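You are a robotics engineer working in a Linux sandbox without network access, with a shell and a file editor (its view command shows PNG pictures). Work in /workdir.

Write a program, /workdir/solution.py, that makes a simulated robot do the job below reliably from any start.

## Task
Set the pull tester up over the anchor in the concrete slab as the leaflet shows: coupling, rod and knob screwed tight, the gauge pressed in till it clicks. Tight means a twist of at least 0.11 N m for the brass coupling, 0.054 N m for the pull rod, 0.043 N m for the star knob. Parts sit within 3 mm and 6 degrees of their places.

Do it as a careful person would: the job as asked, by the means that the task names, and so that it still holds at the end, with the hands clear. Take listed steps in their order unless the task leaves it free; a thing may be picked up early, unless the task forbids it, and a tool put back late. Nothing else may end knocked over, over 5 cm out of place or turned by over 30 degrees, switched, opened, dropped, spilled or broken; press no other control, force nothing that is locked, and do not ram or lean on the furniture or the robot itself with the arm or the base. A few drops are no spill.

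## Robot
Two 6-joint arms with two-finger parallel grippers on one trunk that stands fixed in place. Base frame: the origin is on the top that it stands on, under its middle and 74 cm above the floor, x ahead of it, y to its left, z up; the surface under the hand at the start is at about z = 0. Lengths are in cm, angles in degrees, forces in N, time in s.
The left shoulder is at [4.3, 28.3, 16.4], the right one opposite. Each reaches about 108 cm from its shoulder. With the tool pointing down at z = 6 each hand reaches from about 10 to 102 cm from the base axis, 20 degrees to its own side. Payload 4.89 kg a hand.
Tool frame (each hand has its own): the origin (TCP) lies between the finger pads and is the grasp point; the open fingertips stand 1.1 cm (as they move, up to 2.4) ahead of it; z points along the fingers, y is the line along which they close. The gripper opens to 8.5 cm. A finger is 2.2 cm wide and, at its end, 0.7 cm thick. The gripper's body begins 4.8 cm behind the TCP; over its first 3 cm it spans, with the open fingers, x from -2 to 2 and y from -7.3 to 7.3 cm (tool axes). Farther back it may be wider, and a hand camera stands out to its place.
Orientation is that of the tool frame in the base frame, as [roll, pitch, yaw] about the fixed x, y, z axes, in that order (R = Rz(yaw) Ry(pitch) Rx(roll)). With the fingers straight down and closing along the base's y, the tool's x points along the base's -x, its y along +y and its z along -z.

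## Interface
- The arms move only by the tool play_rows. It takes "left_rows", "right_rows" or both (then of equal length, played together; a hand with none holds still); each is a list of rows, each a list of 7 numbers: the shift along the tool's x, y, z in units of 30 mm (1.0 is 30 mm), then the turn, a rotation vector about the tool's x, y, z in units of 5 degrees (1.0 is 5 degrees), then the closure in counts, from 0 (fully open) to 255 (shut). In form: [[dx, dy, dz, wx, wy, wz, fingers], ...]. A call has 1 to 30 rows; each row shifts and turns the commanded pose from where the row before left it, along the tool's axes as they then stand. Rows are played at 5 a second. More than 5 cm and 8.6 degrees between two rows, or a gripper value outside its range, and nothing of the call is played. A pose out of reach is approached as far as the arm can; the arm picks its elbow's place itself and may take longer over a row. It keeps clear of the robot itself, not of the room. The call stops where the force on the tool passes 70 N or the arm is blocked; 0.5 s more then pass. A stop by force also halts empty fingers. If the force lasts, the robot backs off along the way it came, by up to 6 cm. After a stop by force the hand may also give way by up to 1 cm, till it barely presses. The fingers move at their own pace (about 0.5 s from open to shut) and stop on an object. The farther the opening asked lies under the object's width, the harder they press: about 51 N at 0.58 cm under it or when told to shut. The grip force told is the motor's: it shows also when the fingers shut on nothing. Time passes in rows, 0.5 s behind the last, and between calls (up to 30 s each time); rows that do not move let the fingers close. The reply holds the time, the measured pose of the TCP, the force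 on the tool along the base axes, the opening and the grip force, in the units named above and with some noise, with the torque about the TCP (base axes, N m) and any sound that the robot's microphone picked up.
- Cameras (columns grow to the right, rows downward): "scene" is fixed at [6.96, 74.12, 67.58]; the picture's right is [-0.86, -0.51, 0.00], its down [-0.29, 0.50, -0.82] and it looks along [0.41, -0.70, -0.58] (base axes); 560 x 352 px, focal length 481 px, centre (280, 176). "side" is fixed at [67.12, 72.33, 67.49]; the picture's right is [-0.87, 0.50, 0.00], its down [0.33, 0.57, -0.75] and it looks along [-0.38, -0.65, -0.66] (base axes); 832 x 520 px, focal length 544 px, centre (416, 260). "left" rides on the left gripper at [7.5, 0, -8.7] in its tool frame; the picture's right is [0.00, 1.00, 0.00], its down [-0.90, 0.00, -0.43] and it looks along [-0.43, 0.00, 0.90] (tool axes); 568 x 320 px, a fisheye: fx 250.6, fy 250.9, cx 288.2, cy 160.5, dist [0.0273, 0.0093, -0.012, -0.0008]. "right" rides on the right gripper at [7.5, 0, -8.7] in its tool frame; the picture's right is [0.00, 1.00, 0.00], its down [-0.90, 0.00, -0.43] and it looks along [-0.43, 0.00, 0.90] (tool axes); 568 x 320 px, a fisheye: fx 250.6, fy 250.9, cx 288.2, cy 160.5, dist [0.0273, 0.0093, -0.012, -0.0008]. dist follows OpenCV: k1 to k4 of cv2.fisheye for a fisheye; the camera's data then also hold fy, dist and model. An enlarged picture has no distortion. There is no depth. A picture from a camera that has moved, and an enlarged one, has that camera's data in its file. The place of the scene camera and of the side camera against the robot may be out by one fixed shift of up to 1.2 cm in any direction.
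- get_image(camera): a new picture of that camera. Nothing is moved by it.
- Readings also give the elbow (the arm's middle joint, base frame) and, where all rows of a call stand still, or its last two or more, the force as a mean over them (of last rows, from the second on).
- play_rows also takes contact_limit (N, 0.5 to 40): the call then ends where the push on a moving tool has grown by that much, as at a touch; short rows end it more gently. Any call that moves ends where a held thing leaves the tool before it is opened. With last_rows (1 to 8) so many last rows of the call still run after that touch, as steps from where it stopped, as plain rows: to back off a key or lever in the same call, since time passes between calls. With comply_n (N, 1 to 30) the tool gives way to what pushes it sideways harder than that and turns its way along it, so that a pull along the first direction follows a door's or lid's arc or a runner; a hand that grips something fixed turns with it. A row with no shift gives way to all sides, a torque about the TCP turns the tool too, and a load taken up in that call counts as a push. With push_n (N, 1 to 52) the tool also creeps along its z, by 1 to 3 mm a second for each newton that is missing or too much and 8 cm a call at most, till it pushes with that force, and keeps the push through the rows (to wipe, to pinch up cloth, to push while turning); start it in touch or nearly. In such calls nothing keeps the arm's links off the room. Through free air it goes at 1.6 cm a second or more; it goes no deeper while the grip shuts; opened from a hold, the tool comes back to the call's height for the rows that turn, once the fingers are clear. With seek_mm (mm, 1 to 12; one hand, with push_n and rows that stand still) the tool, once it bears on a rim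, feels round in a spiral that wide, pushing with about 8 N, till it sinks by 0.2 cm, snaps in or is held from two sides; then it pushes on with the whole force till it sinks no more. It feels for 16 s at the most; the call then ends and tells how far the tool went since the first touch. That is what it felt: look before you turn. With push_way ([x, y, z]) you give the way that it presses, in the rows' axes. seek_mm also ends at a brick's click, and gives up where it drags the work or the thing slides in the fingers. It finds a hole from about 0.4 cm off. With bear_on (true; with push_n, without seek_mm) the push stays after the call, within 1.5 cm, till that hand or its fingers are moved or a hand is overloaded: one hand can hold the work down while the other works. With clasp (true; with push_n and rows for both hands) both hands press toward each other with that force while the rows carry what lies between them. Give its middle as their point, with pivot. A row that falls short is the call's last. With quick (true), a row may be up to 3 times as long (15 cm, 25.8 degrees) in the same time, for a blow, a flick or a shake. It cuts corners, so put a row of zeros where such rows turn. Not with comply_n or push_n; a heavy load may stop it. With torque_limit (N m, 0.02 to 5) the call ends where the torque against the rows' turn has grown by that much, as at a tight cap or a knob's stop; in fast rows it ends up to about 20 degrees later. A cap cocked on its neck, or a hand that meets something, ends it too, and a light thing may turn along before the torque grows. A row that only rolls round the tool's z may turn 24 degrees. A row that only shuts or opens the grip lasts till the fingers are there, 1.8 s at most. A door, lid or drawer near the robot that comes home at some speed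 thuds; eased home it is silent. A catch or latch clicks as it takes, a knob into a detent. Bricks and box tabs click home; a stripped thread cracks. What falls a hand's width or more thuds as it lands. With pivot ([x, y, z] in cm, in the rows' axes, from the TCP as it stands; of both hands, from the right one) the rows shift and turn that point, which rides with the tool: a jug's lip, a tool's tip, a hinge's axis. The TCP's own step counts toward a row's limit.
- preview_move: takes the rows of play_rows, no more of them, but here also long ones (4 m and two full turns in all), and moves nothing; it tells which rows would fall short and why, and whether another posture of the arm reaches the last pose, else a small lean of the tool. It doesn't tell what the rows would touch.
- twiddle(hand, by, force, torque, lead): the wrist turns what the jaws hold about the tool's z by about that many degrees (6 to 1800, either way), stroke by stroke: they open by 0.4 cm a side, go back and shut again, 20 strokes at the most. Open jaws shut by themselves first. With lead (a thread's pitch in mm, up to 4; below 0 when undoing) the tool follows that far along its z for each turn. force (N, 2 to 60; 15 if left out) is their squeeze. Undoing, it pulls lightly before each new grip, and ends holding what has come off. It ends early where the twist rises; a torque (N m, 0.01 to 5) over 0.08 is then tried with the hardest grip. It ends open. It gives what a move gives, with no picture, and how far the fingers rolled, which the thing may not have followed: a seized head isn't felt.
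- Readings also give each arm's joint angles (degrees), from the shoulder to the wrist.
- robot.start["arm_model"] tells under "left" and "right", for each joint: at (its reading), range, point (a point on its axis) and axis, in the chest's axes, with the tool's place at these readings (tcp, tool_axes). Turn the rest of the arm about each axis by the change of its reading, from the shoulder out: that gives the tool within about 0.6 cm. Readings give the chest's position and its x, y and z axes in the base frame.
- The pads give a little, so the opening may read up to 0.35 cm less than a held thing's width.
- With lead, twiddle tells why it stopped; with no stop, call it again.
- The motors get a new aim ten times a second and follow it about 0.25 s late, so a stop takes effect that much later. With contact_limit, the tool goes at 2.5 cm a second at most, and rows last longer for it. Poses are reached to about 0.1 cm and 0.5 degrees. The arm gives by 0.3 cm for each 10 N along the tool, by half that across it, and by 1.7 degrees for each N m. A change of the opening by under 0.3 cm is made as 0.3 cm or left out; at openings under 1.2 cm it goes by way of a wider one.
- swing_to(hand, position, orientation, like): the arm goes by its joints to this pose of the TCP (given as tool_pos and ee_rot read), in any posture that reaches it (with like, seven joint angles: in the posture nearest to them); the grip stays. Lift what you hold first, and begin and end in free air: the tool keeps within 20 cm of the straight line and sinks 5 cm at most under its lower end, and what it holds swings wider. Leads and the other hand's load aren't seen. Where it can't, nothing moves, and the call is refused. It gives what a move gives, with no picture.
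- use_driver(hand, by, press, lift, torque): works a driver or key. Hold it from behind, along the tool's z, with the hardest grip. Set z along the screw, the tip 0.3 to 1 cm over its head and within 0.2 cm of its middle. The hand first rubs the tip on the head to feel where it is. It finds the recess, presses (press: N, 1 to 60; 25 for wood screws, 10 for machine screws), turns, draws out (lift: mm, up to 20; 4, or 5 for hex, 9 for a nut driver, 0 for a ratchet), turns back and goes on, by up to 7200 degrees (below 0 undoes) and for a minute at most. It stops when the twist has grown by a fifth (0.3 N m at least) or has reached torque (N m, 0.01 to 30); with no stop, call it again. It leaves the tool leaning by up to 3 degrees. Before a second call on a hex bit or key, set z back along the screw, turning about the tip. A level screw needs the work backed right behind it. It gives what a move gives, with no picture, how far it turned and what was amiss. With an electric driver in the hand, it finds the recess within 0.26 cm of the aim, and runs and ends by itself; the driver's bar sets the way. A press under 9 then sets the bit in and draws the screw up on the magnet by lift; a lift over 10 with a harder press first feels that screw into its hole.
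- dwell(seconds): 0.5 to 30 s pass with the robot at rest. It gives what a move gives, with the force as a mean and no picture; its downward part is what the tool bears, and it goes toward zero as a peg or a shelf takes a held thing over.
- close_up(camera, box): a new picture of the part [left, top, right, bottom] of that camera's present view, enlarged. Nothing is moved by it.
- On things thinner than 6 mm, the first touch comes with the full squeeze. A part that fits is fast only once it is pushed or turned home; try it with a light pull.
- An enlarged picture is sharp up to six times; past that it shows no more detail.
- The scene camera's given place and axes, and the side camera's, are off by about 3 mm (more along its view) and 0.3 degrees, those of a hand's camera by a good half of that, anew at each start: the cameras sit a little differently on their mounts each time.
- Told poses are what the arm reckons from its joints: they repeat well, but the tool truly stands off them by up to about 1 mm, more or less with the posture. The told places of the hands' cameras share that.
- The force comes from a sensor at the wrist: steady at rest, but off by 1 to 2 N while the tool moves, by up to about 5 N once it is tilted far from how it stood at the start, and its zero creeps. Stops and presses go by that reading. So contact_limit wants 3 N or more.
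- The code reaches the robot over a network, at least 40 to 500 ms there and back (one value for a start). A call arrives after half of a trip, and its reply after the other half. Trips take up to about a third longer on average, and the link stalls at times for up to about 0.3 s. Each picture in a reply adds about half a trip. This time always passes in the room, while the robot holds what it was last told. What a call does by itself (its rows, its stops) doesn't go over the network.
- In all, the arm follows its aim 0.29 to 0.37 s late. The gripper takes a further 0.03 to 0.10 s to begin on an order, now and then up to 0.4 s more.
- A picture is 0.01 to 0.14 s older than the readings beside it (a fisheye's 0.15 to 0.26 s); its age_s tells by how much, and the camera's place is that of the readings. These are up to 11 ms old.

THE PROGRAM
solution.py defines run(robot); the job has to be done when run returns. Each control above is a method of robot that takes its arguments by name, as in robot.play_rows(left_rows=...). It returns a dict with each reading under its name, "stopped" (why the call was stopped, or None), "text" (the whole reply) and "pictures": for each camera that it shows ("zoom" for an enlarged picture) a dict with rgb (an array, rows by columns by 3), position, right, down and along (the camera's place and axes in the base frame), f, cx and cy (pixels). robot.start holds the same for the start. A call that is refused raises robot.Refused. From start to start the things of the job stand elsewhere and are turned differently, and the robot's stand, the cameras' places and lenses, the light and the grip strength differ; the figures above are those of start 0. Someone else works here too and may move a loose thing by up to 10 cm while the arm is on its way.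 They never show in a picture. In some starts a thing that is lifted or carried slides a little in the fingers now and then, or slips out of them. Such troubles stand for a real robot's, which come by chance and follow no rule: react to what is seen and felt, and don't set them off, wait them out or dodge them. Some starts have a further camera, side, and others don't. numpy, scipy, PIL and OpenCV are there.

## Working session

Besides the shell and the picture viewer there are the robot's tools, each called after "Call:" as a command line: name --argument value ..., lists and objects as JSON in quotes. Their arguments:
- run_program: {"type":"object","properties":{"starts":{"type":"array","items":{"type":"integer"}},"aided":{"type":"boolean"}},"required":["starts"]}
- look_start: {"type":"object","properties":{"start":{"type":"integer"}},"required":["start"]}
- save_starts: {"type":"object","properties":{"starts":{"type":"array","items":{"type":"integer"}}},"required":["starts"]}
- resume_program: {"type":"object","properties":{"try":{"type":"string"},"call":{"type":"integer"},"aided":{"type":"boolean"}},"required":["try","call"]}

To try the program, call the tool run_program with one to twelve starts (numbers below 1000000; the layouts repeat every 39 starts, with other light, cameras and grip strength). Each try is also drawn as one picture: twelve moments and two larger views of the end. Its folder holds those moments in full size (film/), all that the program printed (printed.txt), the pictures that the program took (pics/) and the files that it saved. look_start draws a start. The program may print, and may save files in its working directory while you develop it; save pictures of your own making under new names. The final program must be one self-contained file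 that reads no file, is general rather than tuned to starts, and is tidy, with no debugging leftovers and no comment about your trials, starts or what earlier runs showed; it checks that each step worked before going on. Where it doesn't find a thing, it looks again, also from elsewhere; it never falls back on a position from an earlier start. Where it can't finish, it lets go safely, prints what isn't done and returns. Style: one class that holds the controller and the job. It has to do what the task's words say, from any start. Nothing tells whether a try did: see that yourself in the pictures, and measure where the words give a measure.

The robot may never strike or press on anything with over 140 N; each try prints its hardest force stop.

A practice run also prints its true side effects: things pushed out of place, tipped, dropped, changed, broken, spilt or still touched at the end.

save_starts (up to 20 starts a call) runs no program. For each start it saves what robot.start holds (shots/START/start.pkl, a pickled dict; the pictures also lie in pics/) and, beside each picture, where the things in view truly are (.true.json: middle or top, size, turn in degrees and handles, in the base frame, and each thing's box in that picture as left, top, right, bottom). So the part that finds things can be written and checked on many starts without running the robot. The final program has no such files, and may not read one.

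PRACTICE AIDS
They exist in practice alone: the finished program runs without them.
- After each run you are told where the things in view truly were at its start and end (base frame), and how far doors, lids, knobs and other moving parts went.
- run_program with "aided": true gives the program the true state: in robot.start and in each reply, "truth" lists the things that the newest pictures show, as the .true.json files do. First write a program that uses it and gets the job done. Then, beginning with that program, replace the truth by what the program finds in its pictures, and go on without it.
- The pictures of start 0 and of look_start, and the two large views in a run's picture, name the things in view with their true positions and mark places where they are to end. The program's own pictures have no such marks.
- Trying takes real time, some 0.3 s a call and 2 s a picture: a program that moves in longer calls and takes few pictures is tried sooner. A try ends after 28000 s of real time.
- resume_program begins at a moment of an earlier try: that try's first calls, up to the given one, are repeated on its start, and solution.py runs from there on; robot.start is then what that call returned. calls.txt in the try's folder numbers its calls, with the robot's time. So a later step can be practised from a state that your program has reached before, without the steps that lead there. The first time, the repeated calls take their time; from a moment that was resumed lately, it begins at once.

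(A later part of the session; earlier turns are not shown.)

```bash
cd /workdir && cat src/n_finding.py src/o_planning.py
```

```text
    def views_of(self, thing, count=2, hands=HANDS):
        """Close pictures of the thing from different sides."""
        views = []
        for _ in range(count):
            view = self.behold(middle_of(thing), thing.shape.radius + 3, 21 + 0.5 * thing.shape.radius, 30, hands, views, thing=thing)
            views += [view] if view else []
        return views

    def wide_views(self, points, slant=0, unlike=()):
        views = [self.behold(point, 20, 46, slant, unlike=unlike) for point in points]
        return [view for view in views if view]

    # ------------------------------------------------------------------------------------- finding

    def stations(self):
        """Points of the table over which a camera sees all of it, in the order of a sweep."""
        return [self.corner() + (-back, left, 0) for row, left in enumerate(range(26, 99, 18))
                for back in (57, 41, 25)[::1 if row % 2 else -1]]

    def spots(self, step, near=None, within=0.0):
        """A grid over the table, or over the part of it within that distance of a point."""
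        far, right, _ = self.corner()
        grid = np.stack(np.meshgrid(np.arange(far - 78, far - 1, step), np.arange(right + 2, right + 118, step), [0.0]), -1).reshape(-1, 3)
        return grid if near is None else grid[length(grid[:, :2] - near[:2]) < within]

    def candidates(self, thing, views, spots, count=5, on_parts=False):
        """Poses at which the views may show the thing, the likeliest first, with their scores."""
        others, shape = self.known([thing]), thing.shape
        for view in views:
            study(view, others)
        found = search(shape, views, spots, relief(others, on_parts), self.random, bool(shape.holds), count)
        found.score -= 0.02 * (found.pose[:, 2, 2] < -0.5) + (gaps(self.bodies([thing]), spread(found.pose, shape.hull)) < -0.55)
        return chosen(found, np.argsort(-found.score))

    def survey(self):
        """Finds the slab, the holders, the leaflet and the parts, and how the hands' cameras truly sit."""
        for hand in HANDS:
            self.glide(hand, shift(0, 0, max(0, 36 - self.tool(hand)[2, 3])) @ self.tool(hand), 4, still=1)
        views = self.wide_views(self.stations())
        for thing in self.things[:4]:
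            if not self.find_base(thing, views):
                views += self.wide_views(self.stations(), 18)
                if not self.find_base(thing, views):
                    raise RuntimeError(f'the {name_of(thing)} was not found')
        self.floor = OVER_PARTS
        for hand, first in ((self.active, True), (OTHER[self.active], False)):
            self.calibrate_camera(hand, first)
        for view in views:
            view.pose, view.maps, view.known = shift(self.offset[view.hand]) @ view.pose @ self.mount[view.hand], None, []
        for thing in self.things[1:4]:
            thing.pose = fit(thing.shape, thing.pose, views, self.world([thing]), freedom=FLAT)
        doubtful = []
        for thing in self.things[4:]:
            if thing.kind in BERTHS:
                thing.pose = self.rod_holder.pose @ BERTHS[thing.kind]
                continue
            found = self.candidates(thing, views, self.spots(0.7))
            thing.pose = found.pose[0]
            doubtful += [thing] * bool(found.score[0] < 0.42)
        for thing in doubtful:
            self.find(thing, views)
        self.floor = 0.0

    def find_base(self, thing, views):
        spots = self.spots(2.0)
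        found = self.candidates(thing, views, np.repeat(spots[distance(self.world([thing]), spots + Z) > 5], 6, 0), 4)
        if found.score[0] > 0.35:
            thing.pose = fit(thing.shape, found.pose[0], views, self.world([thing]), (0.8, 0.5, 0.3, 0.2, 0.1), FLAT)
        return found.score[0] > 0.35

    def calibrate_camera(self, hand, first):
        """Sees the slab from all round: that tells how the camera sits, and where the slab is by this arm's reckoning."""
        views, slab = [], self.slab
        for index, angle in enumerate(range(90, -270, -60)):
            view = self.behold(carry(slab.pose, PLATE_TOP * Z), 9, (20, 33)[index % 2], 25, (hand,), views[-2:],
                               heading(angle if hand == 'right' else -angle))
            views += [view] if view else []
        if len(views) < 3:
            raise RuntimeError(f'the {hand} camera can not see the slab')
        moved_by, turned_by, self.mount[hand] = calibrate(slab.shape, slab.pose, views, self.world([slab]))
        accepted = moved_by * (1, 1, 0) * first
        slab.pose = shift(accepted) @ slab.pose @ turn(Z, turned_by * (1 if first else 0.5))
        self.offset[hand] = accepted - moved_by

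    def merit(self, thing, pose, views):
        """How well the views bear out that the thing is at the pose; not at all if another part is there."""
        shape, parts = thing.shape, [placed(other.shape.solids, other.pose) for other in self.known([thing]) if other.shape.holds]
        within = carry(pose, shape.faces.at - 0.15 * shape.faces.normal)
        if np.mean(distance(joined([NOTHING, *parts]), within) < 0) > 0.25:
            return 0.0
        share, shown = agreement(shape, pose, views, self.world([thing]))
        return share * min(1.0, shown / 0.6)

    def best_fit(self, thing, poses, views):
        """The best of the fits that start from the poses, and its merit; level ones are preferred."""
        shape, world = thing.shape, self.world([thing])

        def rated(pose, bonus=0.0):
            return self.merit(thing, pose, views) - 0.04 * (pose[2, 2] < -0.5) + bonus, pose

        fits = [rated(fit(shape, pose, views, world), 0.02 * (index == 0)) for index, pose in enumerate(poses)]
        for _, pose in sorted(fits, key=lambda found: -found[0])[:2]:
            if abs(pose[2, 2]) > 0.96:
                level = about(carry(pose, shape.middle), aligned(pose[:3, 2], np.sign(pose[2, 2]) * Z)) @ pose
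                fits.append(rated(fit(shape, level, views, world, (0.2, 0.12, 0.08, 0.05), LEVEL), 0.05))
        pose = max(fits, key=lambda found: found[0])[1]
        return pose, self.merit(thing, pose, views)

    def examine(self, thing):
        """Looks closely where the thing is thought to be; if it is about there, sets its pose and says so."""
        shape, views = thing.shape, self.views_of(thing)
        if not views:
            return False
        flip = about(shape.middle, turn(X, 180))
        resting_near = self.candidates(thing, views, self.spots(0.4, middle_of(thing), 4), 2).pose[:4]
        pose, merit = self.best_fit(thing, [thing.pose, thing.pose @ flip, *resting_near,
                                            *variants(shape, thing.pose, views, self.random)], views)
        if merit < SEEN + 0.1 * (thing.kind in PLAIN):
            return False
        thing.pose = pose @ flip if thing.kind in REVERSIBLE and pose[2, 2] < 0 else pose
        return True

    def find(self, thing, views=()):
        """Makes sure of the thing's pose. Where it isn't, looks round that place, and then everywhere, twice."""
        if thing.pose is not None and self.examine(thing):
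            return
        last = thing.last if thing.pose is None else middle_of(thing)
        nearby = [last * (1, 1, 0) + 8 * heading(angle) for angle in (0, 120, 240)]
        floor, self.floor, views = self.floor, OVER_PARTS, list(views)
        tried = []
        try:
            for points, slant, within, on_parts in (([], 0, 999, False), (nearby, 9, 22, False), ([], 0, 22, True),
                                                    (self.stations(), 0, 999, False), (self.stations(), 27, 999, True)):
                thing.pose, thing.last = None, last
                views += self.wide_views(points, slant)
                if not views:
                    continue
                found = self.candidates(thing, views, self.spots(0.7, last, within), on_parts=on_parts)
                for index in leaders(found.score, found.spot, 3.0, 3):
                    if found.score[index] > 0.25 and not any(length(found.spot[index] - spot) < 1 for spot in tried):
                        tried.append(found.spot[index])
                        thing.pose = found.pose[index]
                        if self.examine(thing):
                            return
            thing.pose = None
            raise RuntimeError(f'the {name_of(thing)} was not found')
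        finally:
            self.floor = floor

    # ------------------------------------------------------------------------------------ planning

    def misgivings(self, hand, tools):
        """What speaks against these poses of the tool: a lean, a twisted wrist, a reach across, and that the like failed before."""
        across = tools[:, 1, 3] * (1 if hand == 'right' else -1)
        costs = 2 * (1 + tools[:, 2, 2]) + np.abs(solve(hand, tools)[:, 5]) / 400 + np.maximum(across - 10, 0) / 15
        for failed, pose in self.failures:
            likeness = np.einsum('nij,ij->n', tools[:, :3, :3], pose[:3, :3]) - 2
            costs += (failed == hand) * (length(tools[:, :3, 3] - pose[:3, 3]) < 4) * (0.7 + 3 * likeness.clip(0))
        return np.nan_to_num(costs, nan=np.inf)

    def way_out(self, hand, pose, way, width, without, carried=None):
        """How far the tool has to go this way from the pose to be in the open, and what speaks against that path."""
        tools = receding(pose, way, STEPS_OUT)
        joints = solve(hand, tools)
        count = np.argmax(np.append(np.isnan(joints).any(1) | (np.abs(joints - joints[0]).max(1) > 90), True))
        if not STEPS_OUT[:count].max(initial=0) >= 5:
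            return 0, np.inf
        tools, links = tools[:count], self.link_gaps(hand, joints[:count], width)
        wide = hand_skin(round(10 * OPEN)) if carried is None else carried
        near, free = self.hand_gaps(tools, hand_skin(round(10 * width)), without), self.hand_gaps(tools, wide, without)
        merits = np.minimum(np.minimum(near, free), ROOMY) + 0.1 * np.minimum(spread(tools, wide)[..., 2].min(1), OVER_TABLE)
        end = np.argmax(merits * (STEPS_OUT[:count] >= 5) * (np.minimum.accumulate(links) > 0))
        if (min(near[end], free[end]) < 0.7 or near[0] < 0.03 or STEPS_OUT[end] < 5
                or not any(self.arms_gaps(hand, joints[[0, end]], park).min() > 1.5 for park in PARKS[:8])):
            return 0, np.inf
        return STEPS_OUT[end], tightness(near[1:end + 1].min()) + tightness(links[:end + 1].min() / 3) / 2

    def placing(self, hand, thing, grip, width, place):
        """The best of the place's poses for a thing held like that, and the ways in and out; None if there is none."""
        tools = shift(0, 0, place.above) @ place.poses @ inverse(grip)
        costs = np.where(tools[:, 2, 2] < -0.42, place.costs + self.misgivings(hand, tools), np.inf)
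        order, best = np.argsort(costs)[:min(72, np.isfinite(costs).sum())], Record(cost=np.inf)
        if len(order):
            costs[order] += tightness(self.hand_gaps(shift(0, 0, 0.25) @ tools[order], hand_skin(round(10 * (width + SLIGHT))), [thing]))
        for index in sorted(order, key=lambda index: costs[index])[:24]:
            tool, cost = tools[index], costs[index]
            if cost >= best.cost:
                break
            if place.twist:
                turned = solve(hand, [about(place.poses[index, :3, 3], turn(Z, -place.twist * k / 4)) @ tool for k in range(5)])
                if not np.abs(np.diff(turned, axis=0)).max() < 60 or self.link_gaps(hand, turned).min() < 0:
                    continue
            rise, against = self.way_out(hand, tool, Z, width + SLIGHT, [thing], carry(grip, thing.shape.hull))
            back, also = self.way_out(hand, tool, -tool[:3, 2], width + SLIGHT, [thing])
            if cost + (against + also) / 2 < best.cost:
                best = Record(cost=cost + (against + also) / 2, pose=place.poses[index], rise=rise + place.above)
        return best if best.cost < np.inf else None

    def plan(self, thing, place, most_lean):
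        """The best hand and grasp for taking the thing to the place; None if there is none."""
        options, own = grasps(thing.shape), [placed(thing.shape.solids, np.eye(4))]
        options = chosen(options, options.straight if place.twist else options.lean <= most_lean)
        tools = thing.pose @ options.pose
        costs = {hand: options.cost + self.misgivings(hand, tools) + 0.3 * (hand != self.active) for hand in HANDS}
        least = np.minimum(*costs.values())
        queue = [(least[index], 0, index, None) for index in np.nonzero((tools[:, 2, 2] < -0.4) & (least < np.inf))[0]]
        heapq.heapify(queue)
        placings, effort = {}, 0
        while queue:
            cost, stage, index, facts = heapq.heappop(queue)
            tool, width, grip = tools[index], options.width[index], inverse(options.pose[index])
            effort += (1, 6, 0)[stage]
            if stage < 2 and effort > PATIENCE:
                continue
            if stage == 0:
                snug = gaps(own, carry(options.pose[index], hand_skin(round(10 * width) + 4))[None])[0] > 0.08
                for spare in SPARES * bool(snug):
                    gap = self.hand_gaps(receding(tool, -tool[:3, 2], (0, 0.25)), hand_skin(round(10 * (width + spare))))
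                    for hand in HANDS:
                        if gap[0] > 0.03 and gap[1] > 0 and costs[hand][index] < np.inf:
                            heapq.heappush(queue, (costs[hand][index] + tightness(gap[1]), 1, index, (hand, spare)))
                    if gap[1] > 0.45 or gap[0] < -0.4:
                        break
            elif stage == 1:
                hand, spare = facts
                key = hand, options.family[index], index * (thing.shape.period > 60)
                if placings.get(key, True) is None:
                    continue
                stand, against = self.way_out(hand, tool, -tool[:3, 2], width + spare, ())
                if against == np.inf:
                    continue
                lifts = [(*self.way_out(hand, tool, way, width, [thing], carry(grip, thing.shape.hull)), way)
                         for way in (Z, unit(Z - tool[:3, 2]), -tool[:3, 2])]
                lift, also, way = min(lifts, key=lambda lift: lift[1] + 3 * (1 - lift[2][2]))
                if also < np.inf and key not in placings:
                    placings[key] = self.placing(hand, thing, grip, width, place)
                if also < np.inf and placings[key]:
                    heapq.heappush(queue, (cost + (against + also) / 2 + placings[key].cost, 2, index,
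                                           (hand, spare, stand, tuple(lift * way))))
            else:
                hand, spare, stand, lift = facts
                return Record(hand=hand, grasp=options.pose[index], width=width, spare=spare, stand=stand,
                              lift=np.array(lift), cost=cost, lean=options.lean[index], place=place)
        return None

    def awkwardness(self, thing, poses):
        """What speaks against taking the thing anew, from the side of its top, where it lies at each of the poses."""
        back = unit(poses[:, :3, 2] + 1.25 * Z)
        across, least = unit(np.cross(back, poses[:, :3, 0] + poses[:, :3, 2] * (1, 1, 0))), np.inf
        for hand, side in itertools.product(HANDS, (1, -1)):
            tools = poses.copy()
            tools[:, :3] = np.stack([side * np.cross(back, across), side * across, -back,
                                     spread(poses, thing.shape.middle[None])[:, 0] + 2 * back], -1)
            costs = self.misgivings(hand, tools)
            for stand in (0, 7):
                raised = tools @ shift(0, 0, -stand)
                gap = np.minimum(self.link_gaps(hand, np.nan_to_num(solve(hand, raised))) - 1, self.hand_gaps(raised, hand_corners(60), [thing]))
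                costs += 9 * (np.isnan(solve(hand, raised)[:, 0]) | (gap < 0.2))
            least = np.minimum(least, costs)
        return np.minimum(least, 20)

    def free_place(self, thing, tilt):
        """Where to set the thing down with that tilt, in the open, so that it can be taken anew."""
        spots = self.spots(2.5)
        room = np.minimum(distance(joined([self.world([thing]), *FIXTURES]), spots + 2 * Z) - thing.shape.radius,
                          self.room_gaps(spots[:, None] + 30 * Z) - 8)
        unfit = (spots[:, 0] < 12) | (spots[:, 1] > self.corner()[1] + 105) | (room < 1.5)
        merits = np.minimum(room, 8) - 0.05 * length(spots - self.slab.pose[:3, 3]) - 99 * unfit
        best = leaders(merits, spots, 8, 9)
        axes = (SPINS[::2 if tilt else 1] @ turn(Y, tilt))[:, :3, :3]
        poses = resting(thing.shape, np.tile(axes, (len(best), 1, 1)), np.repeat(spots[best], len(axes), 0), relief([]))
        costs = np.repeat(merits.max() - merits[best], len(axes)) / 3 + self.awkwardness(thing, poses)
        rolls = turn(Z, 30) @ SPINS[::max(1, thing.shape.period % 120 // 15)] if tilt else SPINS[:1]
        poses = (poses[:, None] @ rolls).reshape(-1, 4, 4)
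        poses = resting(thing.shape, poses[:, :3, :3], spread(poses, thing.shape.middle[None])[:, 0], relief([]))
        return place_of(poses, costs=np.repeat(costs, len(rolls)), above=0.1)

    def berth(self, thing):
        """Where the thing can stand while a new grip is taken."""
        if thing.kind not in BERTHS:
            return self.free_place(thing, 0)
        return place_of(self.rod_holder.pose @ BERTHS[thing.kind] @ SPINS, entry=1.0, above=0.35 * (thing.kind in REVERSIBLE))

    def plan_for(self, thing, seat):
        """How to take the thing to its seat or, if no one grip serves for that, to where it lies handier."""
        tilt = tilt_of(thing.pose)
        direct = self.plan(thing, seat, 50) if tilt < 115 else None
        if direct and direct.cost < 7:
            return direct
        plan = self.plan(thing, self.berth(thing), 60) if tilt < 125 else None
        if direct and (not plan or direct.cost < plan.cost + 3):
            return direct
        return (plan or self.plan(thing, self.free_place(thing, thing.shape.side), 155)
                or self.plan(thing, self.free_place(thing, tilt), 180))
```

```bash
cd /workdir && cat src/p_handling.py; cat dev/x4.py
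```

```text
    # ------------------------------------------------------------------------------------ handling

    def confirm(self, thing, hand):
        """One picture from where the hand is; if it shows the thing about where it is thought to be, how far off."""
        view, world = self.snap(hand, middle_of(thing), thing.shape.radius + 2), self.world([thing])
        pose = fit(thing.shape, thing.pose, [view], world, freedom=FLAT[:, :3 if thing.shape.period else 2])
        merit, shown = agreement(thing.shape, pose, [view], world)
        return pose if merit > SEEN and shown > 0.3 else None

    def pick(self, thing, plan):
        hand, tool = plan.hand, thing.pose @ plan.grasp
        self.aim = hand, tool
        self.travel(hand, tool @ shift(0, 0, -plan.stand), [tool, shift(plan.lift) @ tool])
        seen = self.confirm(thing, hand)
        if seen is None or length(seen[:3, 3] - thing.pose[:3, 3]) > 0.35:
            raise RuntimeError(f'the {name_of(thing)} is no longer where it was')
        thing.pose = seen
        self.take(hand, thing, plan)
        start = self.tool(hand)
        if (self.glide(hand, shift(unit(plan.lift) * 2.5) @ start, 0.5, still=0, contact_limit=15)
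                or self.glide(hand, shift(plan.lift) @ start, 2)):
            if self.holds(hand):
                self.glide(hand, start, 0.5, contact_limit=8)
                self.let_go(hand)
            raise RuntimeError(f'the {name_of(thing)} did not come up')

    def take(self, hand, thing, plan):
        """Goes in and shuts the fingers on the thing; a thin one is taken with the fingertips on what it lies on."""
        tool = thing.pose @ plan.grasp
        self.set_fingers(hand, plan.width + plan.spare)
        if not self.glide(hand, tool @ shift(0, 0, -3.5), 1.0, still=0, contact_limit=6):
            self.glide(hand, tool, 0.4, contact_limit=5)
        if length(self.tool(hand)[:3, 3] - tool[:3, 3]) > 0.3:
            raise RuntimeError(f'the fingers met something on their way to the {name_of(thing)}')
        deeper = tool @ shift(0, 0, 0.4)
        if thing.shape.height < 0.5 and self.hand_gaps(deeper[None], self.hand_points(hand), [thing])[0] < 0:
            self.set_fingers(hand, plan.width + 0.5)
            self.glide(hand, deeper, 0.08, contact_limit=3)
        if not -0.75 < self.set_fingers(hand, 0) - plan.width < 0.35:
            self.set_fingers(hand, max(plan.width, self.width(hand)) + plan.spare)
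            raise RuntimeError(f'the fingers missed the {name_of(thing)}')
        grip = inverse(self.tool(hand)) @ thing.pose
        centre, axis = carry(grip, thing.shape.middle[2] * Z), grip[:3, 2]
        thing.grip = shift(-centre[1] * Y) @ about(centre, aligned(axis, unit(axis * (Y if abs(axis[1]) > 0.7 else 1 - Y)))) @ grip
        thing.width, thing.fast, thing.deliveries, self.load[hand] = self.width(hand), False, 0, thing

    def holds(self, hand):
        return abs(self.width(hand) - self.load[hand].width) < 0.65

    def check_grip(self, hand):
        """Sees how the held thing sits between the fingers now; it may have slid or turned there."""
        thing, tool = self.load[hand], self.tool(hand)
        if not self.holds(hand):
            raise RuntimeError(f'the {name_of(thing)} slipped out of the fingers')
        shape, expected, world = thing.shape, tool @ thing.grip, self.world()
        views = [self.snap(hand, carry(expected, shape.middle), shape.radius + 1.5)]
        pinch = carry(tool, (0, 0, fingertip(thing.width) - 0.8))

        def settled(start, play):
            """A fit that keeps near the expected pose, by so much along and about the tool's axes."""
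            def prior(pose, centre):
                back = step_of(shift(-centre) @ expected @ inverse(pose) @ shift(centre))
                rows = np.kron(np.eye(2), tool[:3, :3].T) * 0.009 / np.array(play)[:, None]
                return rows, rows @ back
            spin = np.outer(np.hstack([0, 0, 0, expected[:3, 2]]), [1] * bool(shape.period and abs(thing.grip[1, 2]) < 0.7))
            freedom = np.hstack([np.eye(6, 3), np.hstack([0, 0, 0, tool[:3, 1]])[:, None], spin])
            pose = fit(shape, start, views, world, freedom=freedom, prior=prior)
            return pose, agreement(shape, pose, views, world)[0]

        pose, merit = settled(expected, (0.15, 0.06, 0.06, 0.03, 0.03, 0.03))
        starts = [expected] if merit > SURE else [shift(slide) @ about(pinch, turn(tool[:3, 1], swing)) @ expected
                                                  for slide in (0 * Z, -0.5 * Z, -1.1 * Z) for swing in (0, 9, -9, 20, -20)]
        slid, better = max((settled(start, (1, 0.06, 1, 0.3, 0.3, 0.3)) for start in starts), key=lambda found: found[1])
        if max(merit, better) < 0.35:
            raise RuntimeError(f'the {name_of(thing)} can not be made out in the fingers')
        thing.grip = inverse(tool) @ (slid if better > merit + 0.07 else pose)

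    def put(self, hand, place):
        """Takes the held thing over the place and lowers it till it sits there; returns the pose it was meant for."""
        thing = self.load[hand]
        way = self.placing(hand, thing, thing.grip, thing.width, place)
        if way is None:
            return None

        def over(height):
            return shift(0, 0, height) @ way.pose @ inverse(thing.grip)

        self.aim = hand, over(0)
        self.travel(hand, over(way.rise), [over(0)])
        for height in (1.8, 1.0):
            self.check_grip(hand)
            if self.glide(hand, over(place.entry + height), 1.0, contact_limit=6):
                raise RuntimeError(f'the {name_of(thing)} met something over its place')
        self.glide(hand, over(place.entry + 0.4), 0.3, still=3, contact_limit=6)
        thing.weight = self.force(hand)[2]
        self.seat(hand, over(0)[2, 3], place.slack)
        return way.pose

    def seat(self, hand, level, slack):
        """Lowers the tool to that level; where what it holds bears on a rim before, feels round for the way in."""
        for attempt in range(3):
            if attempt:
                self.push(hand, 10, seek_mm=2 + attempt)
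            tool = self.tool(hand)
            self.glide(hand, shift(0, 0, level - 0.35 - tool[2, 3]) @ tool, 0.25, contact_limit=5)
            if not self.holds(hand):
                break
            if self.tool(hand)[2, 3] < level + slack:
                return
        raise RuntimeError(f'the {name_of(self.load[hand])} did not go into its place')

    def let_go(self, hand, spare=SLIGHT):
        thing, self.load[hand] = self.load[hand], None
        thing.pose = self.tool(hand) @ thing.grip
        self.set_fingers(hand, thing.width + spare)

    def withdraw(self, hand):
        """Takes the hand into the open, back along its fingers or straight up, and opens it if it is empty."""
        tool, thing = self.tool(hand), self.load[hand]
        if self.clearance(hand, self.joints(hand), alone=True)[0] < 1:
            paths = [receding(tool, way, STEPS_OUT[2:]) for way in ([Z] if thing else [-tool[:3, 2], Z])]
            points = self.hand_points(hand) if thing else np.vstack([self.hand_points(hand), hand_skin(round(10 * OPEN))])
            path = max(paths, key=lambda path: min(self.hand_gaps(path, self.hand_points(hand)).min(), 0.1))
            path = path[np.logical_and.accumulate(~np.isnan(solve(hand, path)).any(1))]
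            if len(path):
                self.glide(hand, path[0], 0.5, still=0)
                self.glide(hand, path[np.argmax(self.hand_gaps(path, points, horizon=ROOMY + 1))], 1.0, contact_limit=15)
        if not thing and self.closure[hand]:
            self.set_fingers(hand, OPEN + 1)

    def recover(self):
        """Sorts out what the hands still hold, and takes them into the open."""
        for hand in HANDS:
            thing = self.load[hand]
            if thing:
                self.play(hand, [], 3)
                if not self.holds(hand):
                    thing.pose, thing.last, self.load[hand] = None, self.tool(hand)[:3, 3], None
            self.withdraw(hand)

    # ----------------------------------------------------------------------------------- fastening

    def start_thread(self, hand):
        """Gives the held part its first half turn without letting go, and tries with a light pull that it has caught."""
        start, thing = self.tool(hand), self.load[hand]
        foot = (start @ thing.grip)[:3, 3]
        self.play(hand, [shift(0, 0, -PITCH * angle / 360) @ about(foot, turn(Z, -angle)) @ start
                         for angle in np.linspace(0, FIRST_TURN, 21)[1:]], 3)
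        turned, pressing = self.tool(hand), self.force(hand)[2]
        self.glide(hand, shift(0, 0, 0.03 * max(pressing - thing.weight, 0) + 0.2) @ turned, 0.1, still=4)
        pull = thing.weight - self.force(hand)[2]
        if pull < 2.5:
            raise RuntimeError(f'the {name_of(thing)}\'s thread did not catch')
        self.glide(hand, shift(0, 0, -0.03 * pull) @ self.tool(hand), 0.1)

    def tighten(self, hand, thing, seat):
        """Screws the part that stands between the open fingers down till the twist rises."""
        tool = self.tool(hand)
        self.glide(hand, shift((seat.poses[0] - tool)[:2, 3], 0) @ about(tool[:3, 3], aligned(tool[:3, 2], -Z)) @ tool, 0.3)
        for _ in range(5):
            self.state = self.robot.twiddle(hand=hand, by=1800, force=20, torque=TWISTS[thing.kind], lead=10 * PITCH)
            self.closure[hand] = closure_for(self.width(hand))
            if self.state['stopped']:
                break
        thing.pose, thing.fast = seat.poses[0], 'twist' in (self.state['stopped'] or '')
        if not thing.fast:
            raise RuntimeError(f'the {name_of(thing)} did not come tight')

    def press_home(self, hand, forces):
        """Pushes down ever harder till the click is heard; says whether it was."""
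        for force in forces:
            self.push(hand, force)
            if clicked(self.state):
                return True
        return False

    def come_over(self, thing, width, level):
        """Brings a hand straight down on the part, its fingers round that width and their tips at that level; returns which."""
        grip = inverse(shift(0, 0, level + fingertip(width)) @ DOWN)
        for hand in (self.active, OTHER[self.active]):
            way = self.placing(hand, thing, grip, width, place_of(upright(thing.pose[:3, 3]) @ SPINS))
            if way:
                tool = way.pose @ inverse(grip)
                self.travel(hand, shift(0, 0, way.rise) @ tool, [tool])
                self.set_fingers(hand, width and width + SLIGHT)
                if self.glide(hand, tool, 0.5, contact_limit=6) and width:
                    raise RuntimeError(f'the fingers met something on their way to the {name_of(thing)}')
                return hand
        raise RuntimeError(f'no hand gets at the {name_of(thing)}')

    def fasten(self, thing, seat):
        """Screws a part that sits loose in its seat tight, or presses it home."""
        if seat.twist:
            width, low, _, _ = thing.shape.holds[-1]
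            hand = self.come_over(thing, width, low + 0.3)
            self.tighten(hand, thing, seat)
        else:
            hand = self.come_over(thing, 0, thing.shape.height + 0.3)
            thing.fast = self.press_home(hand, (12, 22, 32, 42, 52))
        self.withdraw(hand)

    def true_up(self, gauge):
        """Says whether the gauge stands where the leaflet shows it; if not, turns the cell back by it."""
        cell, centre = self.part('cell'), self.slab.pose[:3, 3]
        error = wrapped(bearing_of(self.seat_of(cell).poses[0, :3, 0]) - bearing_of(gauge.pose[:3, 3] - centre))
        if abs(error) < 1.8:
            return True
        back, (width, low, _, _) = about(centre, turn(Z, error)), gauge.shape.holds[0]
        hand = self.come_over(gauge, width, low + 0.3)
        self.set_fingers(hand, width - 0.2)
        self.glide(hand, back @ self.tool(hand), 0.1, contact_limit=12)
        self.set_fingers(hand, width + SLIGHT)
        cell.pose, gauge.pose = back @ cell.pose, back @ gauge.pose
        self.withdraw(hand)
        return False

    # ------------------------------------------------------------------------------------- the job

    def seat_of(self, thing):
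        """The place that the leaflet gives the part."""
        height, entry, slack = SEATS[thing.kind]
        pose, spins = self.slab.pose @ shift(0, 0, height), SPINS
        if thing.kind == 'leg':
            legs = [id(other) for other in self.things if other.kind == 'leg']
            pose = pose @ shift(SOCKET_CIRCLE * heading(120 * legs.index(id(thing))))
        elif thing.kind == 'gauge':
            pose = upright(carry(self.part('cell').pose, PORT * X) * (1, 1, 0) + height * Z)
        elif thing.kind == 'cell':
            spins = turn(Z, -90)[None]
        elif thing.kind == 'bridge':
            spins = SPINS[::8]
        return place_of(pose @ spins, entry=entry, slack=slack, above=0.35 * (thing.kind in REVERSIBLE),
                        twist=FIRST_TURN * (thing.kind in TWISTS))

    def part(self, kind):
        return next(thing for thing in self.things if thing.kind == kind)

    def height_in(self, thing, seat):
        """How far the thing stands over its seat, if it is in line with it."""
        off = thing.pose[:3, 3] - seat.poses[0, :3, 3]
        askew = thing.shape.period > 60 and min(between(thing.pose[:3, 0], pose[:3, 0]) for pose in seat.poses) > 4.5
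        return np.inf if length(off[:2]) > 0.28 or tilt_of(thing.pose) > 6 or askew else off[2]

    def set_down(self, hand):
        thing = self.load[hand]
        for place in (self.berth(thing), self.free_place(thing, thing.shape.side), self.free_place(thing, 180)):
            if self.put(hand, place) is not None:
                self.let_go(hand)
                return self.withdraw(hand)
        raise RuntimeError(f'there is no place to set the {name_of(thing)} down')

    def deliver(self, hand, place, seat):
        """Takes the held part to the place, and makes it fast if that is its seat."""
        thing = self.load[hand]
        thing.deliveries += 1
        if thing.deliveries > 3 or self.put(hand, place) is None:
            return self.set_down(hand)
        if place is seat and seat.twist:
            self.start_thread(hand)
            self.let_go(hand, 0.9)
            self.tighten(hand, thing, seat)
        elif place is seat and thing.kind == 'gauge':
            thing.fast = self.press_home(hand, (10, 17, 24, 31))
            self.let_go(hand)
        else:
            self.let_go(hand)
        if place is seat:
            thing.pose = min(seat.poses, key=lambda pose: between(pose[:3, 0], thing.pose[:3, 0]))
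        else:
            self.failures.append(self.aim)
        return self.withdraw(hand)

    def advance(self, thing, seat):
        """Brings the part one step nearer to sitting in its seat; says whether it does so already."""
        for hand in HANDS:
            if self.load[hand]:
                self.deliver(hand, seat, seat)
                return False
        if thing.pose is None and length((thing.last - seat.poses[0, :3, 3])[:2]) < 2.5:
            thing.pose = seat.poses[0]
        self.find(thing)
        height = self.height_in(thing, seat)
        if (seat.twist or thing.kind == 'gauge') and height < seat.slack and not (thing.fast and height < 0.25):
            self.fasten(thing, seat)
        elif height < 0.25:
            return thing.kind != 'gauge' or self.true_up(thing)
        else:
            plan = self.plan_for(thing, seat)
            if plan is None:
                raise RuntimeError(f'no hand gets at the {name_of(thing)}')
            self.pick(thing, plan)
            self.deliver(plan.hand, plan.place, seat)
        return False

    def install(self, thing):
        if thing.kind == 'gauge':
            self.find(self.part('cell'))
        troubles, self.failures = [], []
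        for _ in range(20):
            try:
                self.aim = None
                if self.advance(thing, self.seat_of(thing)):
                    return
            except (RuntimeError, self.robot.Refused) as trouble:
                troubles.append(str(trouble))
                self.failures += [self.aim] if self.aim else []
                self.recover()
                if troubles.count(str(trouble)) > (1 if 'not found' in str(trouble) else 6):
                    raise
                print(f'Trying again: {trouble}.')
        raise RuntimeError(f'the {name_of(thing)} could not be fitted')

    def stand_down(self, hand):
        """Sets down what the hand still holds, if need be right where it is, and takes the hand clear."""
        try:
            if self.load[hand]:
                self.set_down(hand)
        except (RuntimeError, self.robot.Refused):
            if self.load[hand]:
                self.glide(hand, shift(0, 0, -self.tool(hand)[2, 3]) @ self.tool(hand), 0.5, contact_limit=5)
                self.let_go(hand)
        self.withdraw(hand)

    def run(self):
        steps = [thing for kind in SEATS for thing in self.things if thing.kind == kind]
        try:
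            self.survey()
            while steps:
                self.install(steps[0])
                del steps[0]
            print('The pull tester is set up.')
        except (RuntimeError, self.robot.Refused) as trouble:
            print(f'Stopped: {trouble}. Not fitted: {", ".join(map(name_of, steps))}.')
            for hand in HANDS:
                self.stand_down(hand)


def run(robot):
    PullTesterJob(robot).run()

import os as _o
_N=int(_o.getcwd().split('start')[-1])
_PLAN={0:('rod','cell','washer'),1:('bridge','coupling','gauge'),2:('leg','knob','bearing','rod'),3:('cell','bridge','washer')}[_N%4]
_fol=PullTesterJob.follow; _done=set(); _rn=np.random.default_rng(_N)
def _follow(self,hand,rows):
    t=self.load[hand]
    if t and t.kind in _PLAN and t.kind not in _done and len(rows)>2:
        _done.add(t.kind); k=int(_rn.integers(1,len(rows))); self.play(hand,forward(hand,rows[:k])[0],0)
        print('drop',t.kind,self.tool(hand)[:3,3].round())
        self.closure[hand]=0; self.play(hand,[],3); self.closure[hand]=255; self.play(hand,[],3)
        raise RuntimeError(f'the {name_of(t)} slipped out of the fingers')
    _fol(self,hand,rows)
PullTesterJob.follow=_follow
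_so=PullTesterJob.seat_of
def _seat(self,t):
    s=_so(self,t)
    if t.kind=='cell' and not self.part('knob').fast and _N%2: s.poses=s.poses@turn(Z,4)
    return s
PullTesterJob.seat_of=_seat
```

```bash
cd /workdir && cat dev/debug.py dev/h.py dev/core.py dev/ed.py dev/show.py dev/t11.py; ls runs | tail -20
```

```text
import pickle as _pk, time as _tm, traceback as _tb, os as _os
np.set_printoptions(precision=2, suppress=True, linewidth=200)
_LOG = open('log.txt', 'w'); _V = []; _ST = {}
def _log(*a): print(*a, file=_LOG, flush=True)
def _slim(v): return {k: x for k, x in vars(v).items() if k not in ('light', 'maps', 'known', 'depth', 'levels')}
def _v(x): return '[' + ' '.join(f'{a:.2f}' for a in x) + ']'
def _show(x):
    if isinstance(x, np.ndarray) and x.shape == (4, 4): return f'<{x[0,3]:.2f} {x[1,3]:.2f} {x[2,3]:.2f} t{tilt_of(x):.0f} y{bearing_of(x[:3,0]):.0f}>'
    if isinstance(x, Record):
        if hasattr(x, 'kind'): return x.kind
        if hasattr(x, 'rgb'): return 'view'
        if hasattr(x, 'score'): return _show(x.pose[0]) + f'{x.score[0]:.2f}'
        if hasattr(x, 'poses'): return '@' + _show(x.poses[0])
        if hasattr(x, 'grasp'): return f'{x.hand[0]} cost{x.cost:.1f} lean{x.lean} g{_show(x.grasp)} sp{x.spare} st{x.stand} lift{_v(x.lift)}'
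        return '{' + ' '.join(f'{k}={_show(v)}' for k, v in vars(x).items()) + '}'
    if isinstance(x, (list, tuple)): return '(' + ' '.join(map(_show, x[:3])) + (' ..)' if len(x) > 3 else ')')
    if isinstance(x, np.ndarray): return _v(x) if x.size <= 6 and x.ndim == 1 else (_show(x[0]) + '..' if x.ndim == 3 else _v(x.ravel()[:3]) + '..')
    if isinstance(x, float): return f'{x:.2f}'
    return str(x)[:70]
_D = [0]; _SP = []
def _wrap(name, enter=False, args=1):
    f = getattr(PullTesterJob, name, None)
    if f is None: return
    def g(self, *a, **k):
        head = ' ' * _D[0] + f"{name} {' '.join(map(_show, a[:args]))}"
        if enter: _log(head, f"t{self.state['time']:.0f} #{_SP[0].n}")
        _D[0] += enter; n0 = len(_V); c0 = _tm.process_time(); _M.clear()
        try: r = f(self, *a, **k)
        except RuntimeError as e:
            if not getattr(e, 'told', 0): _log(head, '!!', e); e.told = 1
            raise
        finally: _D[0] -= enter
        more = ''
        if name == 'examine': more = _show(a[0].pose) + ' ' + ' '.join(_M)
        if name == 'calibrate_camera': more = _v(self.offset[a[0]]) + _v(step_of(self.mount[a[0]])[:3]) + _show(self.slab.pose)
        if name == 'check_grip': more = ' '.join(_M) + ' ' + _show(self.load[a[0]].grip)
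        if name == 'candidates' and _tb.extract_stack()[-2].name == 'examine': return r
        if not enter: _log(head, f'v{n0}+{len(_V) - n0}' if len(_V) > n0 else '', '' if r is None and more else _show(r), more, f'cpu{_tm.process_time() - c0:.0f}' if _tm.process_time() - c0 > 6 else '')
        return r
    setattr(PullTesterJob, name, g)
_M = []; _bf = PullTesterJob.best_fit
def _bf2(self, *a):
    r = _bf(self, *a); _M.append(f'm{r[1]:.2f}' + ('' if r[1] > SEEN else _show(r[0]))); return r
PullTesterJob.best_fit = _bf2
_snap = PullTesterJob.snap
def _snap2(self, hand, point, radius):
    v = _snap(self, hand, point, radius); d = _slim(v)
    d['tag'] = ' '.join(f.name for f in _tb.extract_stack()[-7:-1] if f.name not in ('g', 'behold', '<listcomp>'))[-34:]
    d['things'] = [(t.kind, t.pose) for t in self.things]; d['load'] = self.load[hand] and (self.load[hand].kind, self.load[hand].grip); d['time'] = self.state['time']
    d['rgb'] = cv2.imencode('.png', v.rgb, [cv2.IMWRITE_PNG_COMPRESSION, 1])[1]
    _pk.dump(d, _VF); _VF.flush(); _V.append(1)
    return v
_VF = open('views.pkl', 'wb'); PullTesterJob.snap = _snap2; _CF = open('calls.pkl', 'wb')
class _Spy:
    def __init__(self, robot): self.r, self.n = robot, 0; _SP.append(self)
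    def __getattr__(self, name):
        f = getattr(self.r, name)
        if not callable(f) or isinstance(f, type): return f
        def g(**k):
            s = f(**k); self.n += 1
            if name != 'close_up':
                _pk.dump((self.n, name, k, {a: b for a, b in s.items() if a != 'pictures'}), _CF); _CF.flush()
                h = k.get('hand') or ('left' if 'left_rows' in k else 'right'); o = {a: b for a, b in k.items() if not a.endswith('rows') and a not in ('hand', 'push_way', 'lead', 'force')}
                heard = [l for l in s['text'].split('\n') if 'heard' in l]
                if set(o) - {'contact_limit'} or s['stopped'] or heard:
                    why = str(s['stopped'] or ''); why = 'TOUCH' if 'changed by as much' in why else why.split('): ')[-1][:60]
                    _log(' ' * _D[0] + f"#{self.n} {h[0]} {' '.join(f'{a[:4]}{b:g}' for a, b in o.items())} p{_v(s[h+'_tool_pos'])} F{_v(s.get(h+'_mean force', s[h+'_force']))} w{s[h+'_width']} {why} {' '.join(heard)[:60]}")
            return s
        return g
for _n in ('fasten', 'true_up', 'survey', 'pick', 'put', 'recover', 'install', 'review', 'set_down'): _wrap(_n, True)
for _n in ('candidates', 'examine', 'calibrate_camera', 'check_grip', 'confirm', 'start_thread'): _wrap(_n)
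_wrap('plan', args=3)
_run = run
def run(robot):
    _run(_Spy(robot)); _log('calls done; cpu', round(_tm.process_time()))
from core import *
class R: pass
def state(run,idx,call=None):
    """job as it stood at view idx of a run"""
    n=int(run.split('start')[1]); rb=R()
    rb.start=start(n if os.path.exists(f'/workdir/shots/{n}/start.pkl') else n%39 if os.path.exists(f'/workdir/shots/{n%39}/start.pkl') else 0); J=PullTesterJob(rb); J.floor=0.0
    S=shots(run)
    for t,(k,P) in zip(J.things,S[idx]['things']): t.pose=P; t.shape=M[k]
    sl=J.slab.pose[:3,3]; J.room=np.array([[-28,sl[1]-63.5-0.5,0],[sl[0]+41.5+0.5,75,130.]])
    if call:
        J.state=[s for m,_,_,s in calls(run) if m<=call][-1]
    return J
def why(J,thing,place,leans):
    o=grasps(thing.shape); o=chosen(o,np.isin(o.lean,leans)); tools=thing.pose@o.pose; C={}
    for i in np.nonzero(tools[:,2,2]<-0.4)[0][::1]:
        w=o.width[i]
        for h in HANDS:
            if np.isnan(solve(h,tools[i])).any(): r='ik'
            elif J.hand_gaps(tools[i][None],hand_skin(round(10*(w+0.8))))[0]<0.03: r='hand'
            elif J.link_gaps(h,solve(h,tools[i]),w)[0]<0: r='link'
            elif J.way_out(h,tools[i],-tools[i][:3,2],w+0.8,())[1]==np.inf: r='out'
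            elif C.get((h,o.lean[i],'noplace'),0)+C.get((h,o.lean[i],'OK'),0)>12: continue
            else: r='OK' if J.placing(h,thing,inverse(o.pose[i]),w,place) else 'noplace'
            C[h,o.lean[i],r]=C.get((h,o.lean[i],r),0)+1
    print({f'{a[0]}{b}{c}':v for (a,b,c),v in sorted(C.items())})
def fake(J):
    J.state=dict(J.state)
    def follow(hand,rows):
        T=forward(hand,rows[-1])[0][0]; J.state[hand+'_joint angles']=np.insert(rows[-1],2,0); J.state[hand+'_tool_pos']=T[:3,3]; J.state[hand+'_ee_rot']=Rotation.from_matrix(T[:3,:3]).as_euler('xyz',degrees=True)
        print('   follow',hand,len(rows),rows[-1].round(),'maxz',forward(hand,rows)[0][:,2,3].max().round())
    J.follow=follow
def comps(J,hand,j): return dict(link=J.link_gaps(hand,j)[0].round(2),hand=J.hand_gaps(forward(hand,j)[0],J.hand_points(hand))[0].round(2),arms=J.arms_gaps(hand,j)[0].round(2))
def trial(J,hand,pose,then):
    try: J.travel(hand,pose,then); print('  ok')
    except RuntimeError as e: print('  ',e,'start',J.joints(hand).round(),comps(J,hand,J.joints(hand)),'goal',solve(hand,pose)[0].round(),comps(J,hand,solve(hand,pose)[0]),'other',J.joints(OTHER[hand]).round())
import glob,pickle,sys,time,os,json
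sys.path.insert(0,'/workdir'); sys.path.insert(0,'/workdir/dev')
from job import *
from mont import mont
np.set_printoptions(precision=3,suppress=True,linewidth=160)
M=build_models()
def load(run): return pickle.load(open(glob.glob(f'/workdir/runs/{run}*/pics.pkl')[0],'rb'))
def told(p): return frame(np.array([p['right'],p['down'],p['along']]).T,p['position'])
def V(p): return make_view(p,told(p),NOTHING)
def slim(v): return dict({k:x for k,x in vars(v).items() if k not in('light','channels','maps','known','depth','levels')})
def fat(d):
    v=make_view(dict(rgb=d['rgb'],f=d['f'],cx=d['centre'][0]+.5,cy=d['centre'][1]+.5),d['pose'],d['blockers'])
    for k in d:
        if k not in vars(v): setattr(v,k,d[k])
    return v
def draw(view,items,world=NOTHING,crop=None,size=600,gain=1.0):
    """items: (shape,pose)"""
    lo,hi=np.zeros(2),view.size.astype(float)
    if crop is not None:
        c,d=project(view,np.asarray(crop[0],float)); r=crop[1]*view.f/d; lo,hi=c-r,c+r
    s=size/(hi-lo).max()
    A=np.array([[s,0,-lo[0]*s],[0,s,-lo[1]*s]])
    im=cv2.warpAffine(np.ascontiguousarray(view.rgb[:,:,::-1]),A,(size,size),flags=cv2.INTER_CUBIC)
    if gain!=1: im=(255*(im/255.)**gain).astype(np.uint8)
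    for sh,T in items:
        o=outline(sh,T,view,obstacles(view,world,carry(T,sh.middle),sh.radius),max(0.5,3/s))
        for u in (o.pixel-lo)*s: cv2.circle(im,(int(round(u[0]*16)),int(round(u[1]*16))),12,(0,255,0),-1,cv2.LINE_AA,4)
    return im
FLAT=np.eye(6)[:,[0,1,5]]
def rings(shape,pairs,centres=((0,0),),reach=0.12,first=1.0,top=16):
    """per-ring residuals: dr,dz"""
    G={}
    for T,v in pairs:
        pix=v.f/length(carry(T,shape.middle)-v.pose[:3,3])
        o=outline(shape,T,v,NOTHING,1.5)
        if not len(o.at): continue
        gap,st=match(v,o,max(2,reach*pix)); J=pull(v,o,T[:3,3])[:,:3]@T[:3,:3]/pix
        L=carry(inverse(T),o.at); C=np.array(centres,float)
        for l,j,g,s in zip(L,J,gap/pix,st):
            ci=int(np.argmin(length(C-l[:2])-np.where(np.arange(len(C))==0,first,0)))
            d=l[:2]-C[ci]; r=np.hypot(*d)
            G.setdefault((min(ci,1),round(float(r)+0.002,2),round(float(l[2]),2)),[]).append((j[:2]@d/max(r,1e-6),j[2],g,s))
    for k in sorted(sorted(G,key=lambda k:-len(G[k]))[:top]):
        a=np.array(G[k])
        if len(a)<25: continue
        x=np.zeros(2)
        for it in range(8):
            w=a[:,3]/(1+((a[:,2]-a[:,:2]@x)/0.03)**2)
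            x=np.linalg.solve((a[:,:2].T*w)@a[:,:2]+0.3*np.eye(2),(a[:,:2].T*w)@a[:,2])
        print(k,len(a),'-> r %.3f z %.3f'%(k[1]+x[0],k[2]+x[1]),'strength %.2f inl %.2f'%(a[:,3].mean(),np.mean((np.abs(a[:,2]-a[:,:2]@x)<0.03)&(a[:,3]>0))))
def plane(v,T,ur,vr,s,step=1,gain=1.0):
    U,W=np.meshgrid(np.arange(ur[0],ur[1],1/s),np.arange(vr[0],vr[1],1/s))
    im=sample(v.rgb,project(v,carry(T,np.stack([U,W,0*U],-1)))[0])[:,:,::-1]
    im=np.ascontiguousarray((255*(im/255.)**gain).astype(np.uint8)); ov=im.copy()
    for a in np.arange(np.ceil(ur[0]/step)*step,ur[1],step):
        x=int(round((a-ur[0])*s)); cv2.line(ov,(x,0),(x,9999),(0,255,0),1); cv2.putText(im,f'{a:g}',(x+2,10),0,0.35,(0,255,255))
    for a in np.arange(np.ceil(vr[0]/step)*step,vr[1],step):
        y=int(round((a-vr[0])*s)); cv2.line(ov,(0,y),(9999,y),(0,255,0),1); cv2.putText(im,f'{a:g}',(0,y-2),0,0.35,(0,255,255))
    return cv2.addWeighted(im,0.75,ov,0.25,0)
def survey(n):
    D=pickle.load(open(sorted(glob.glob(f'/workdir/runs/*_start{n}/survey.pkl'))[-1],'rb')); return [fat(v) for v in D['views']],D
NAMES={'brass coupling':'coupling','force gauge':'gauge','gauge holder':'rod_holder','hardened washer':'washer','leg and bridge holder':'leg_holder','load cell':'cell','pull rod':'rod','pull tester leaflet':'leaflet','star knob':'knob','tester bridge':'bridge','tester leg':'leg','thrust bearing':'bearing'}
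def truths(n):
    out={}
    for f in glob.glob(f'/workdir/shots/{n}/pics/*.true.json'):
        for t in json.load(open(f))['things']:
            if t['name'] in NAMES: out[(NAMES[t['name']],tuple(t['centre']))]=t
    return [Record(kind=k[0],centre=np.array(k[1]),yaw=t['yaw'],tilt=t['tilt']) for k,t in sorted(out.items())]
def start(n): return pickle.load(open(f'/workdir/shots/{n}/start.pkl','rb'))
def true_pose(t):
    sh=M[t.kind]; yaw=t.yaw+(90 if t.kind in('bridge','rod_holder','leg_holder','leaflet') else 0)
    P=upright(t.centre,yaw)@shift(-sh.middle)
    if t.kind=='bridge': P=shift(-1.35*heading(t.yaw))@P
    return P
def grid(room,step):
    far,right=room[1,0],room[0,1]
    return np.stack(np.meshgrid(np.arange(far-70,far-8,step),np.arange(right+12,right+112,step),[0.]),-1).reshape(-1,3)
def rundir(run): return sorted(glob.glob(f'/workdir/runs/{run}*'))[-1]
def shots(run):
    out=[]; f=open(rundir(run)+'/views.pkl','rb')
    while True:
        try: d=pickle.load(f)
        except EOFError: return out
        out.append(d)
def unpack(d): return fat(dict(d,rgb=cv2.imdecode(d['rgb'],1)))
def calls(run):
    out=[]; f=open(rundir(run)+'/calls.pkl','rb')
    while True:
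        try: out.append(pickle.load(f))
        except EOFError: return out
def sub(p,a,b):
    p='/workdir/src/'+p; s=open(p).read(); assert s.count(a)==1,(p,s.count(a),a); open(p,'w').write(s.replace(a,b))
def between(p,a,b,new):
    p='/workdir/src/'+p; s=open(p).read(); i=s.index(a); j=s.index(b,i+1) if b else len(s); open(p,'w').write(s[:i]+new+s[j:])
from core import *
# show.py RUN cols size idx... ; overlay with 'o' as last argument
S=shots(sys.argv[1]); cols,sz=int(sys.argv[2]),int(sys.argv[3]); over=sys.argv[-1]=='o'; ims=[]
for i in map(int,sys.argv[4:len(sys.argv)-over]):
    v=unpack(S[i]); nxt=next((d for d in S[i+1:] if any(a[1] is not b[1] and (a[1] is None or b[1] is None or not np.array_equal(a[1],b[1])) for a,b in zip(d['things'],S[i]['things']))),S[i])
    items=[(M[k],P) for k,P in nxt['things'] if P is not None and not(v.load and k==v.load[0])]+([(M[v.load[0]],v.tool@v.load[1])] if v.load else [])
    im=draw(v,items if over else [],joined([NOTHING]+[placed(s.solids,P) for s,P in items]),size=sz); cv2.putText(im,f"{i} {v.tag}",(4,14),0,0.45,(0,255,255),1); ims.append(im)
mont(ims,'/workdir/v/a.png',cols,sz,sz)
from h import *
def chain(run,idx,k):
    J=state(run,idx); t=J.part(k); seat=J.seat_of(t); out=f'{run} {k}'
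    for i in range(4):
        t0=time.process_time(); p=J.plan_for(t,seat)
        if p is None: out+=' NONE'; break
        w=J.placing(p.hand,t,inverse(p.grasp),p.width,p.place); t.pose=w.pose
        out+=f' | {p.hand[0]}{p.cost:.1f} L{p.lean} -> {w.pose[:3,3].round()} up{w.pose[:3,2].round(1)} {time.process_time()-t0:.0f}s'
        if p.place is seat: break
    print(out,flush=True)
if __name__=='__main__':
  for a in (('021_start10',31,'coupling'),('021_start10',36,'coupling'),('021_start11',109,'gauge'),('021_start11',114,'gauge'),('021_start14',35,'coupling')): chain(*a)
023_start12
023_start16
023_start17
023_start18
023_start19
023_start41
023_start43
023_start47
023_start54
023_start9
024_start16
025_start10
026_start39
026_start40
026_start42
026_start45
026_start51
026_start56
026_start57
026_start58
```

```bash
cd /workdir && grep -n "cell" runs/026_start56/log.txt | cut -c1-170 | head -70
```

```text
9: candidates cell  <15.81 -20.60 0.10 t3 y-119>0.55  
115:install cell t896 #319
116: examine cell v89+2 True <15.74 -20.72 0.02 t1 y-119> m0.79 
117: plan cell @<32.01 0.49 14.62 t0 y-90> 50  l cost1.2 lean0 g<0.00 0.00 2.35 t180 y-45> sp1.3 st8.0 lift[0.00 0.00 10.00]  
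118: pick cell t904 #323
119:  confirm cell v91+1 <15.76 -20.69 0.02 t1 y-119>  
121: put left !! the cell slipped out of the fingers
123: candidates cell  <41.49 0.58 9.81 t108 y103>0.20  
124: candidates cell  <29.45 9.32 9.82 t108 y-8>0.18  
125: candidates cell  <8.09 -25.46 2.49 t90 y-105>0.52  cpu8
126: examine cell v110+2 True <10.76 -26.13 2.44 t90 y-104> m0.72 
127: plan cell @<32.01 0.49 14.62 t0 y-90> 50  r cost4.9 lean45 g<-0.71 1.22 2.81 t135 y-60> sp1.3 st12.0 lift[-3.47 2.05 9.15]  
128: pick cell t1013 #380
129: pick cell !! the right arm has no free way
131: examine cell v112+2 True <10.76 -26.12 2.44 t90 y-104> m0.73 
132: plan cell @<32.01 0.49 14.62 t0 y-90> 50  r cost8.6 lean45 g<-0.71 1.22 2.81 t135 y-60> sp1.3 st12.0 lift[-3.46 2.07 9.15]  
133: plan cell @<50.95 -27.00 0.00 t0 y0> 60  r cost8.3 lean58 g<-0.72 1.25 2.30 t122 y-60> sp1.3 st10.0 lift[-4.50 3.76 8.10]  
134: pick cell t1048 #389
135: pick cell !! the right arm has no free way
137: examine cell v114+2 True <10.74 -26.09 2.45 t90 y-104> m0.70 
138: plan cell @<32.01 0.49 14.62 t0 y-90> 50  r cost12.3 lean45 g<-0.71 1.22 2.81 t135 y-60> sp1.3 st12.0 lift[-3.48 2.03 9.15]  
139: plan cell @<50.95 -27.00 0.00 t0 y0> 60  r cost9.1 lean45 g<-1.25 1.25 2.46 t135 y135> sp0.8 st14.0 lift[0.00 0.00 12.00]  
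140: pick cell t1087 #399
141: pick cell !! the right arm has no free way
143: examine cell v116+2 True <10.75 -26.10 2.44 t90 y-104> m0.69 
144: plan cell @<32.01 0.49 14.62 t0 y-90> 50  r cost13.0 lean45 g<-0.71 1.22 2.81 t135 y-60> sp1.3 st12.0 lift[-3.48 2.03 9.15]  
145: plan cell @<50.95 -27.00 0.00 t0 y0> 60  r cost12.6 lean58 g<-0.72 1.25 2.30 t122 y-60> sp1.3 st10.0 lift[-4.54 3.71 8.10]  
146: pick cell t1125 #409
147:  confirm cell v118+1 <10.70 -26.10 2.44 t90 y-104>  
155: examine cell v121+2 True <31.98 0.44 14.58 t1 y-90> m0.75 
209: examine cell v155+2 True <32.01 0.46 14.63 t1 y-90> m0.74 
```

```bash
cd /workdir && python dev/show.py 026_start56 4 400 89 90 110 111 112 113 121 122
```

```text
(no output)
```

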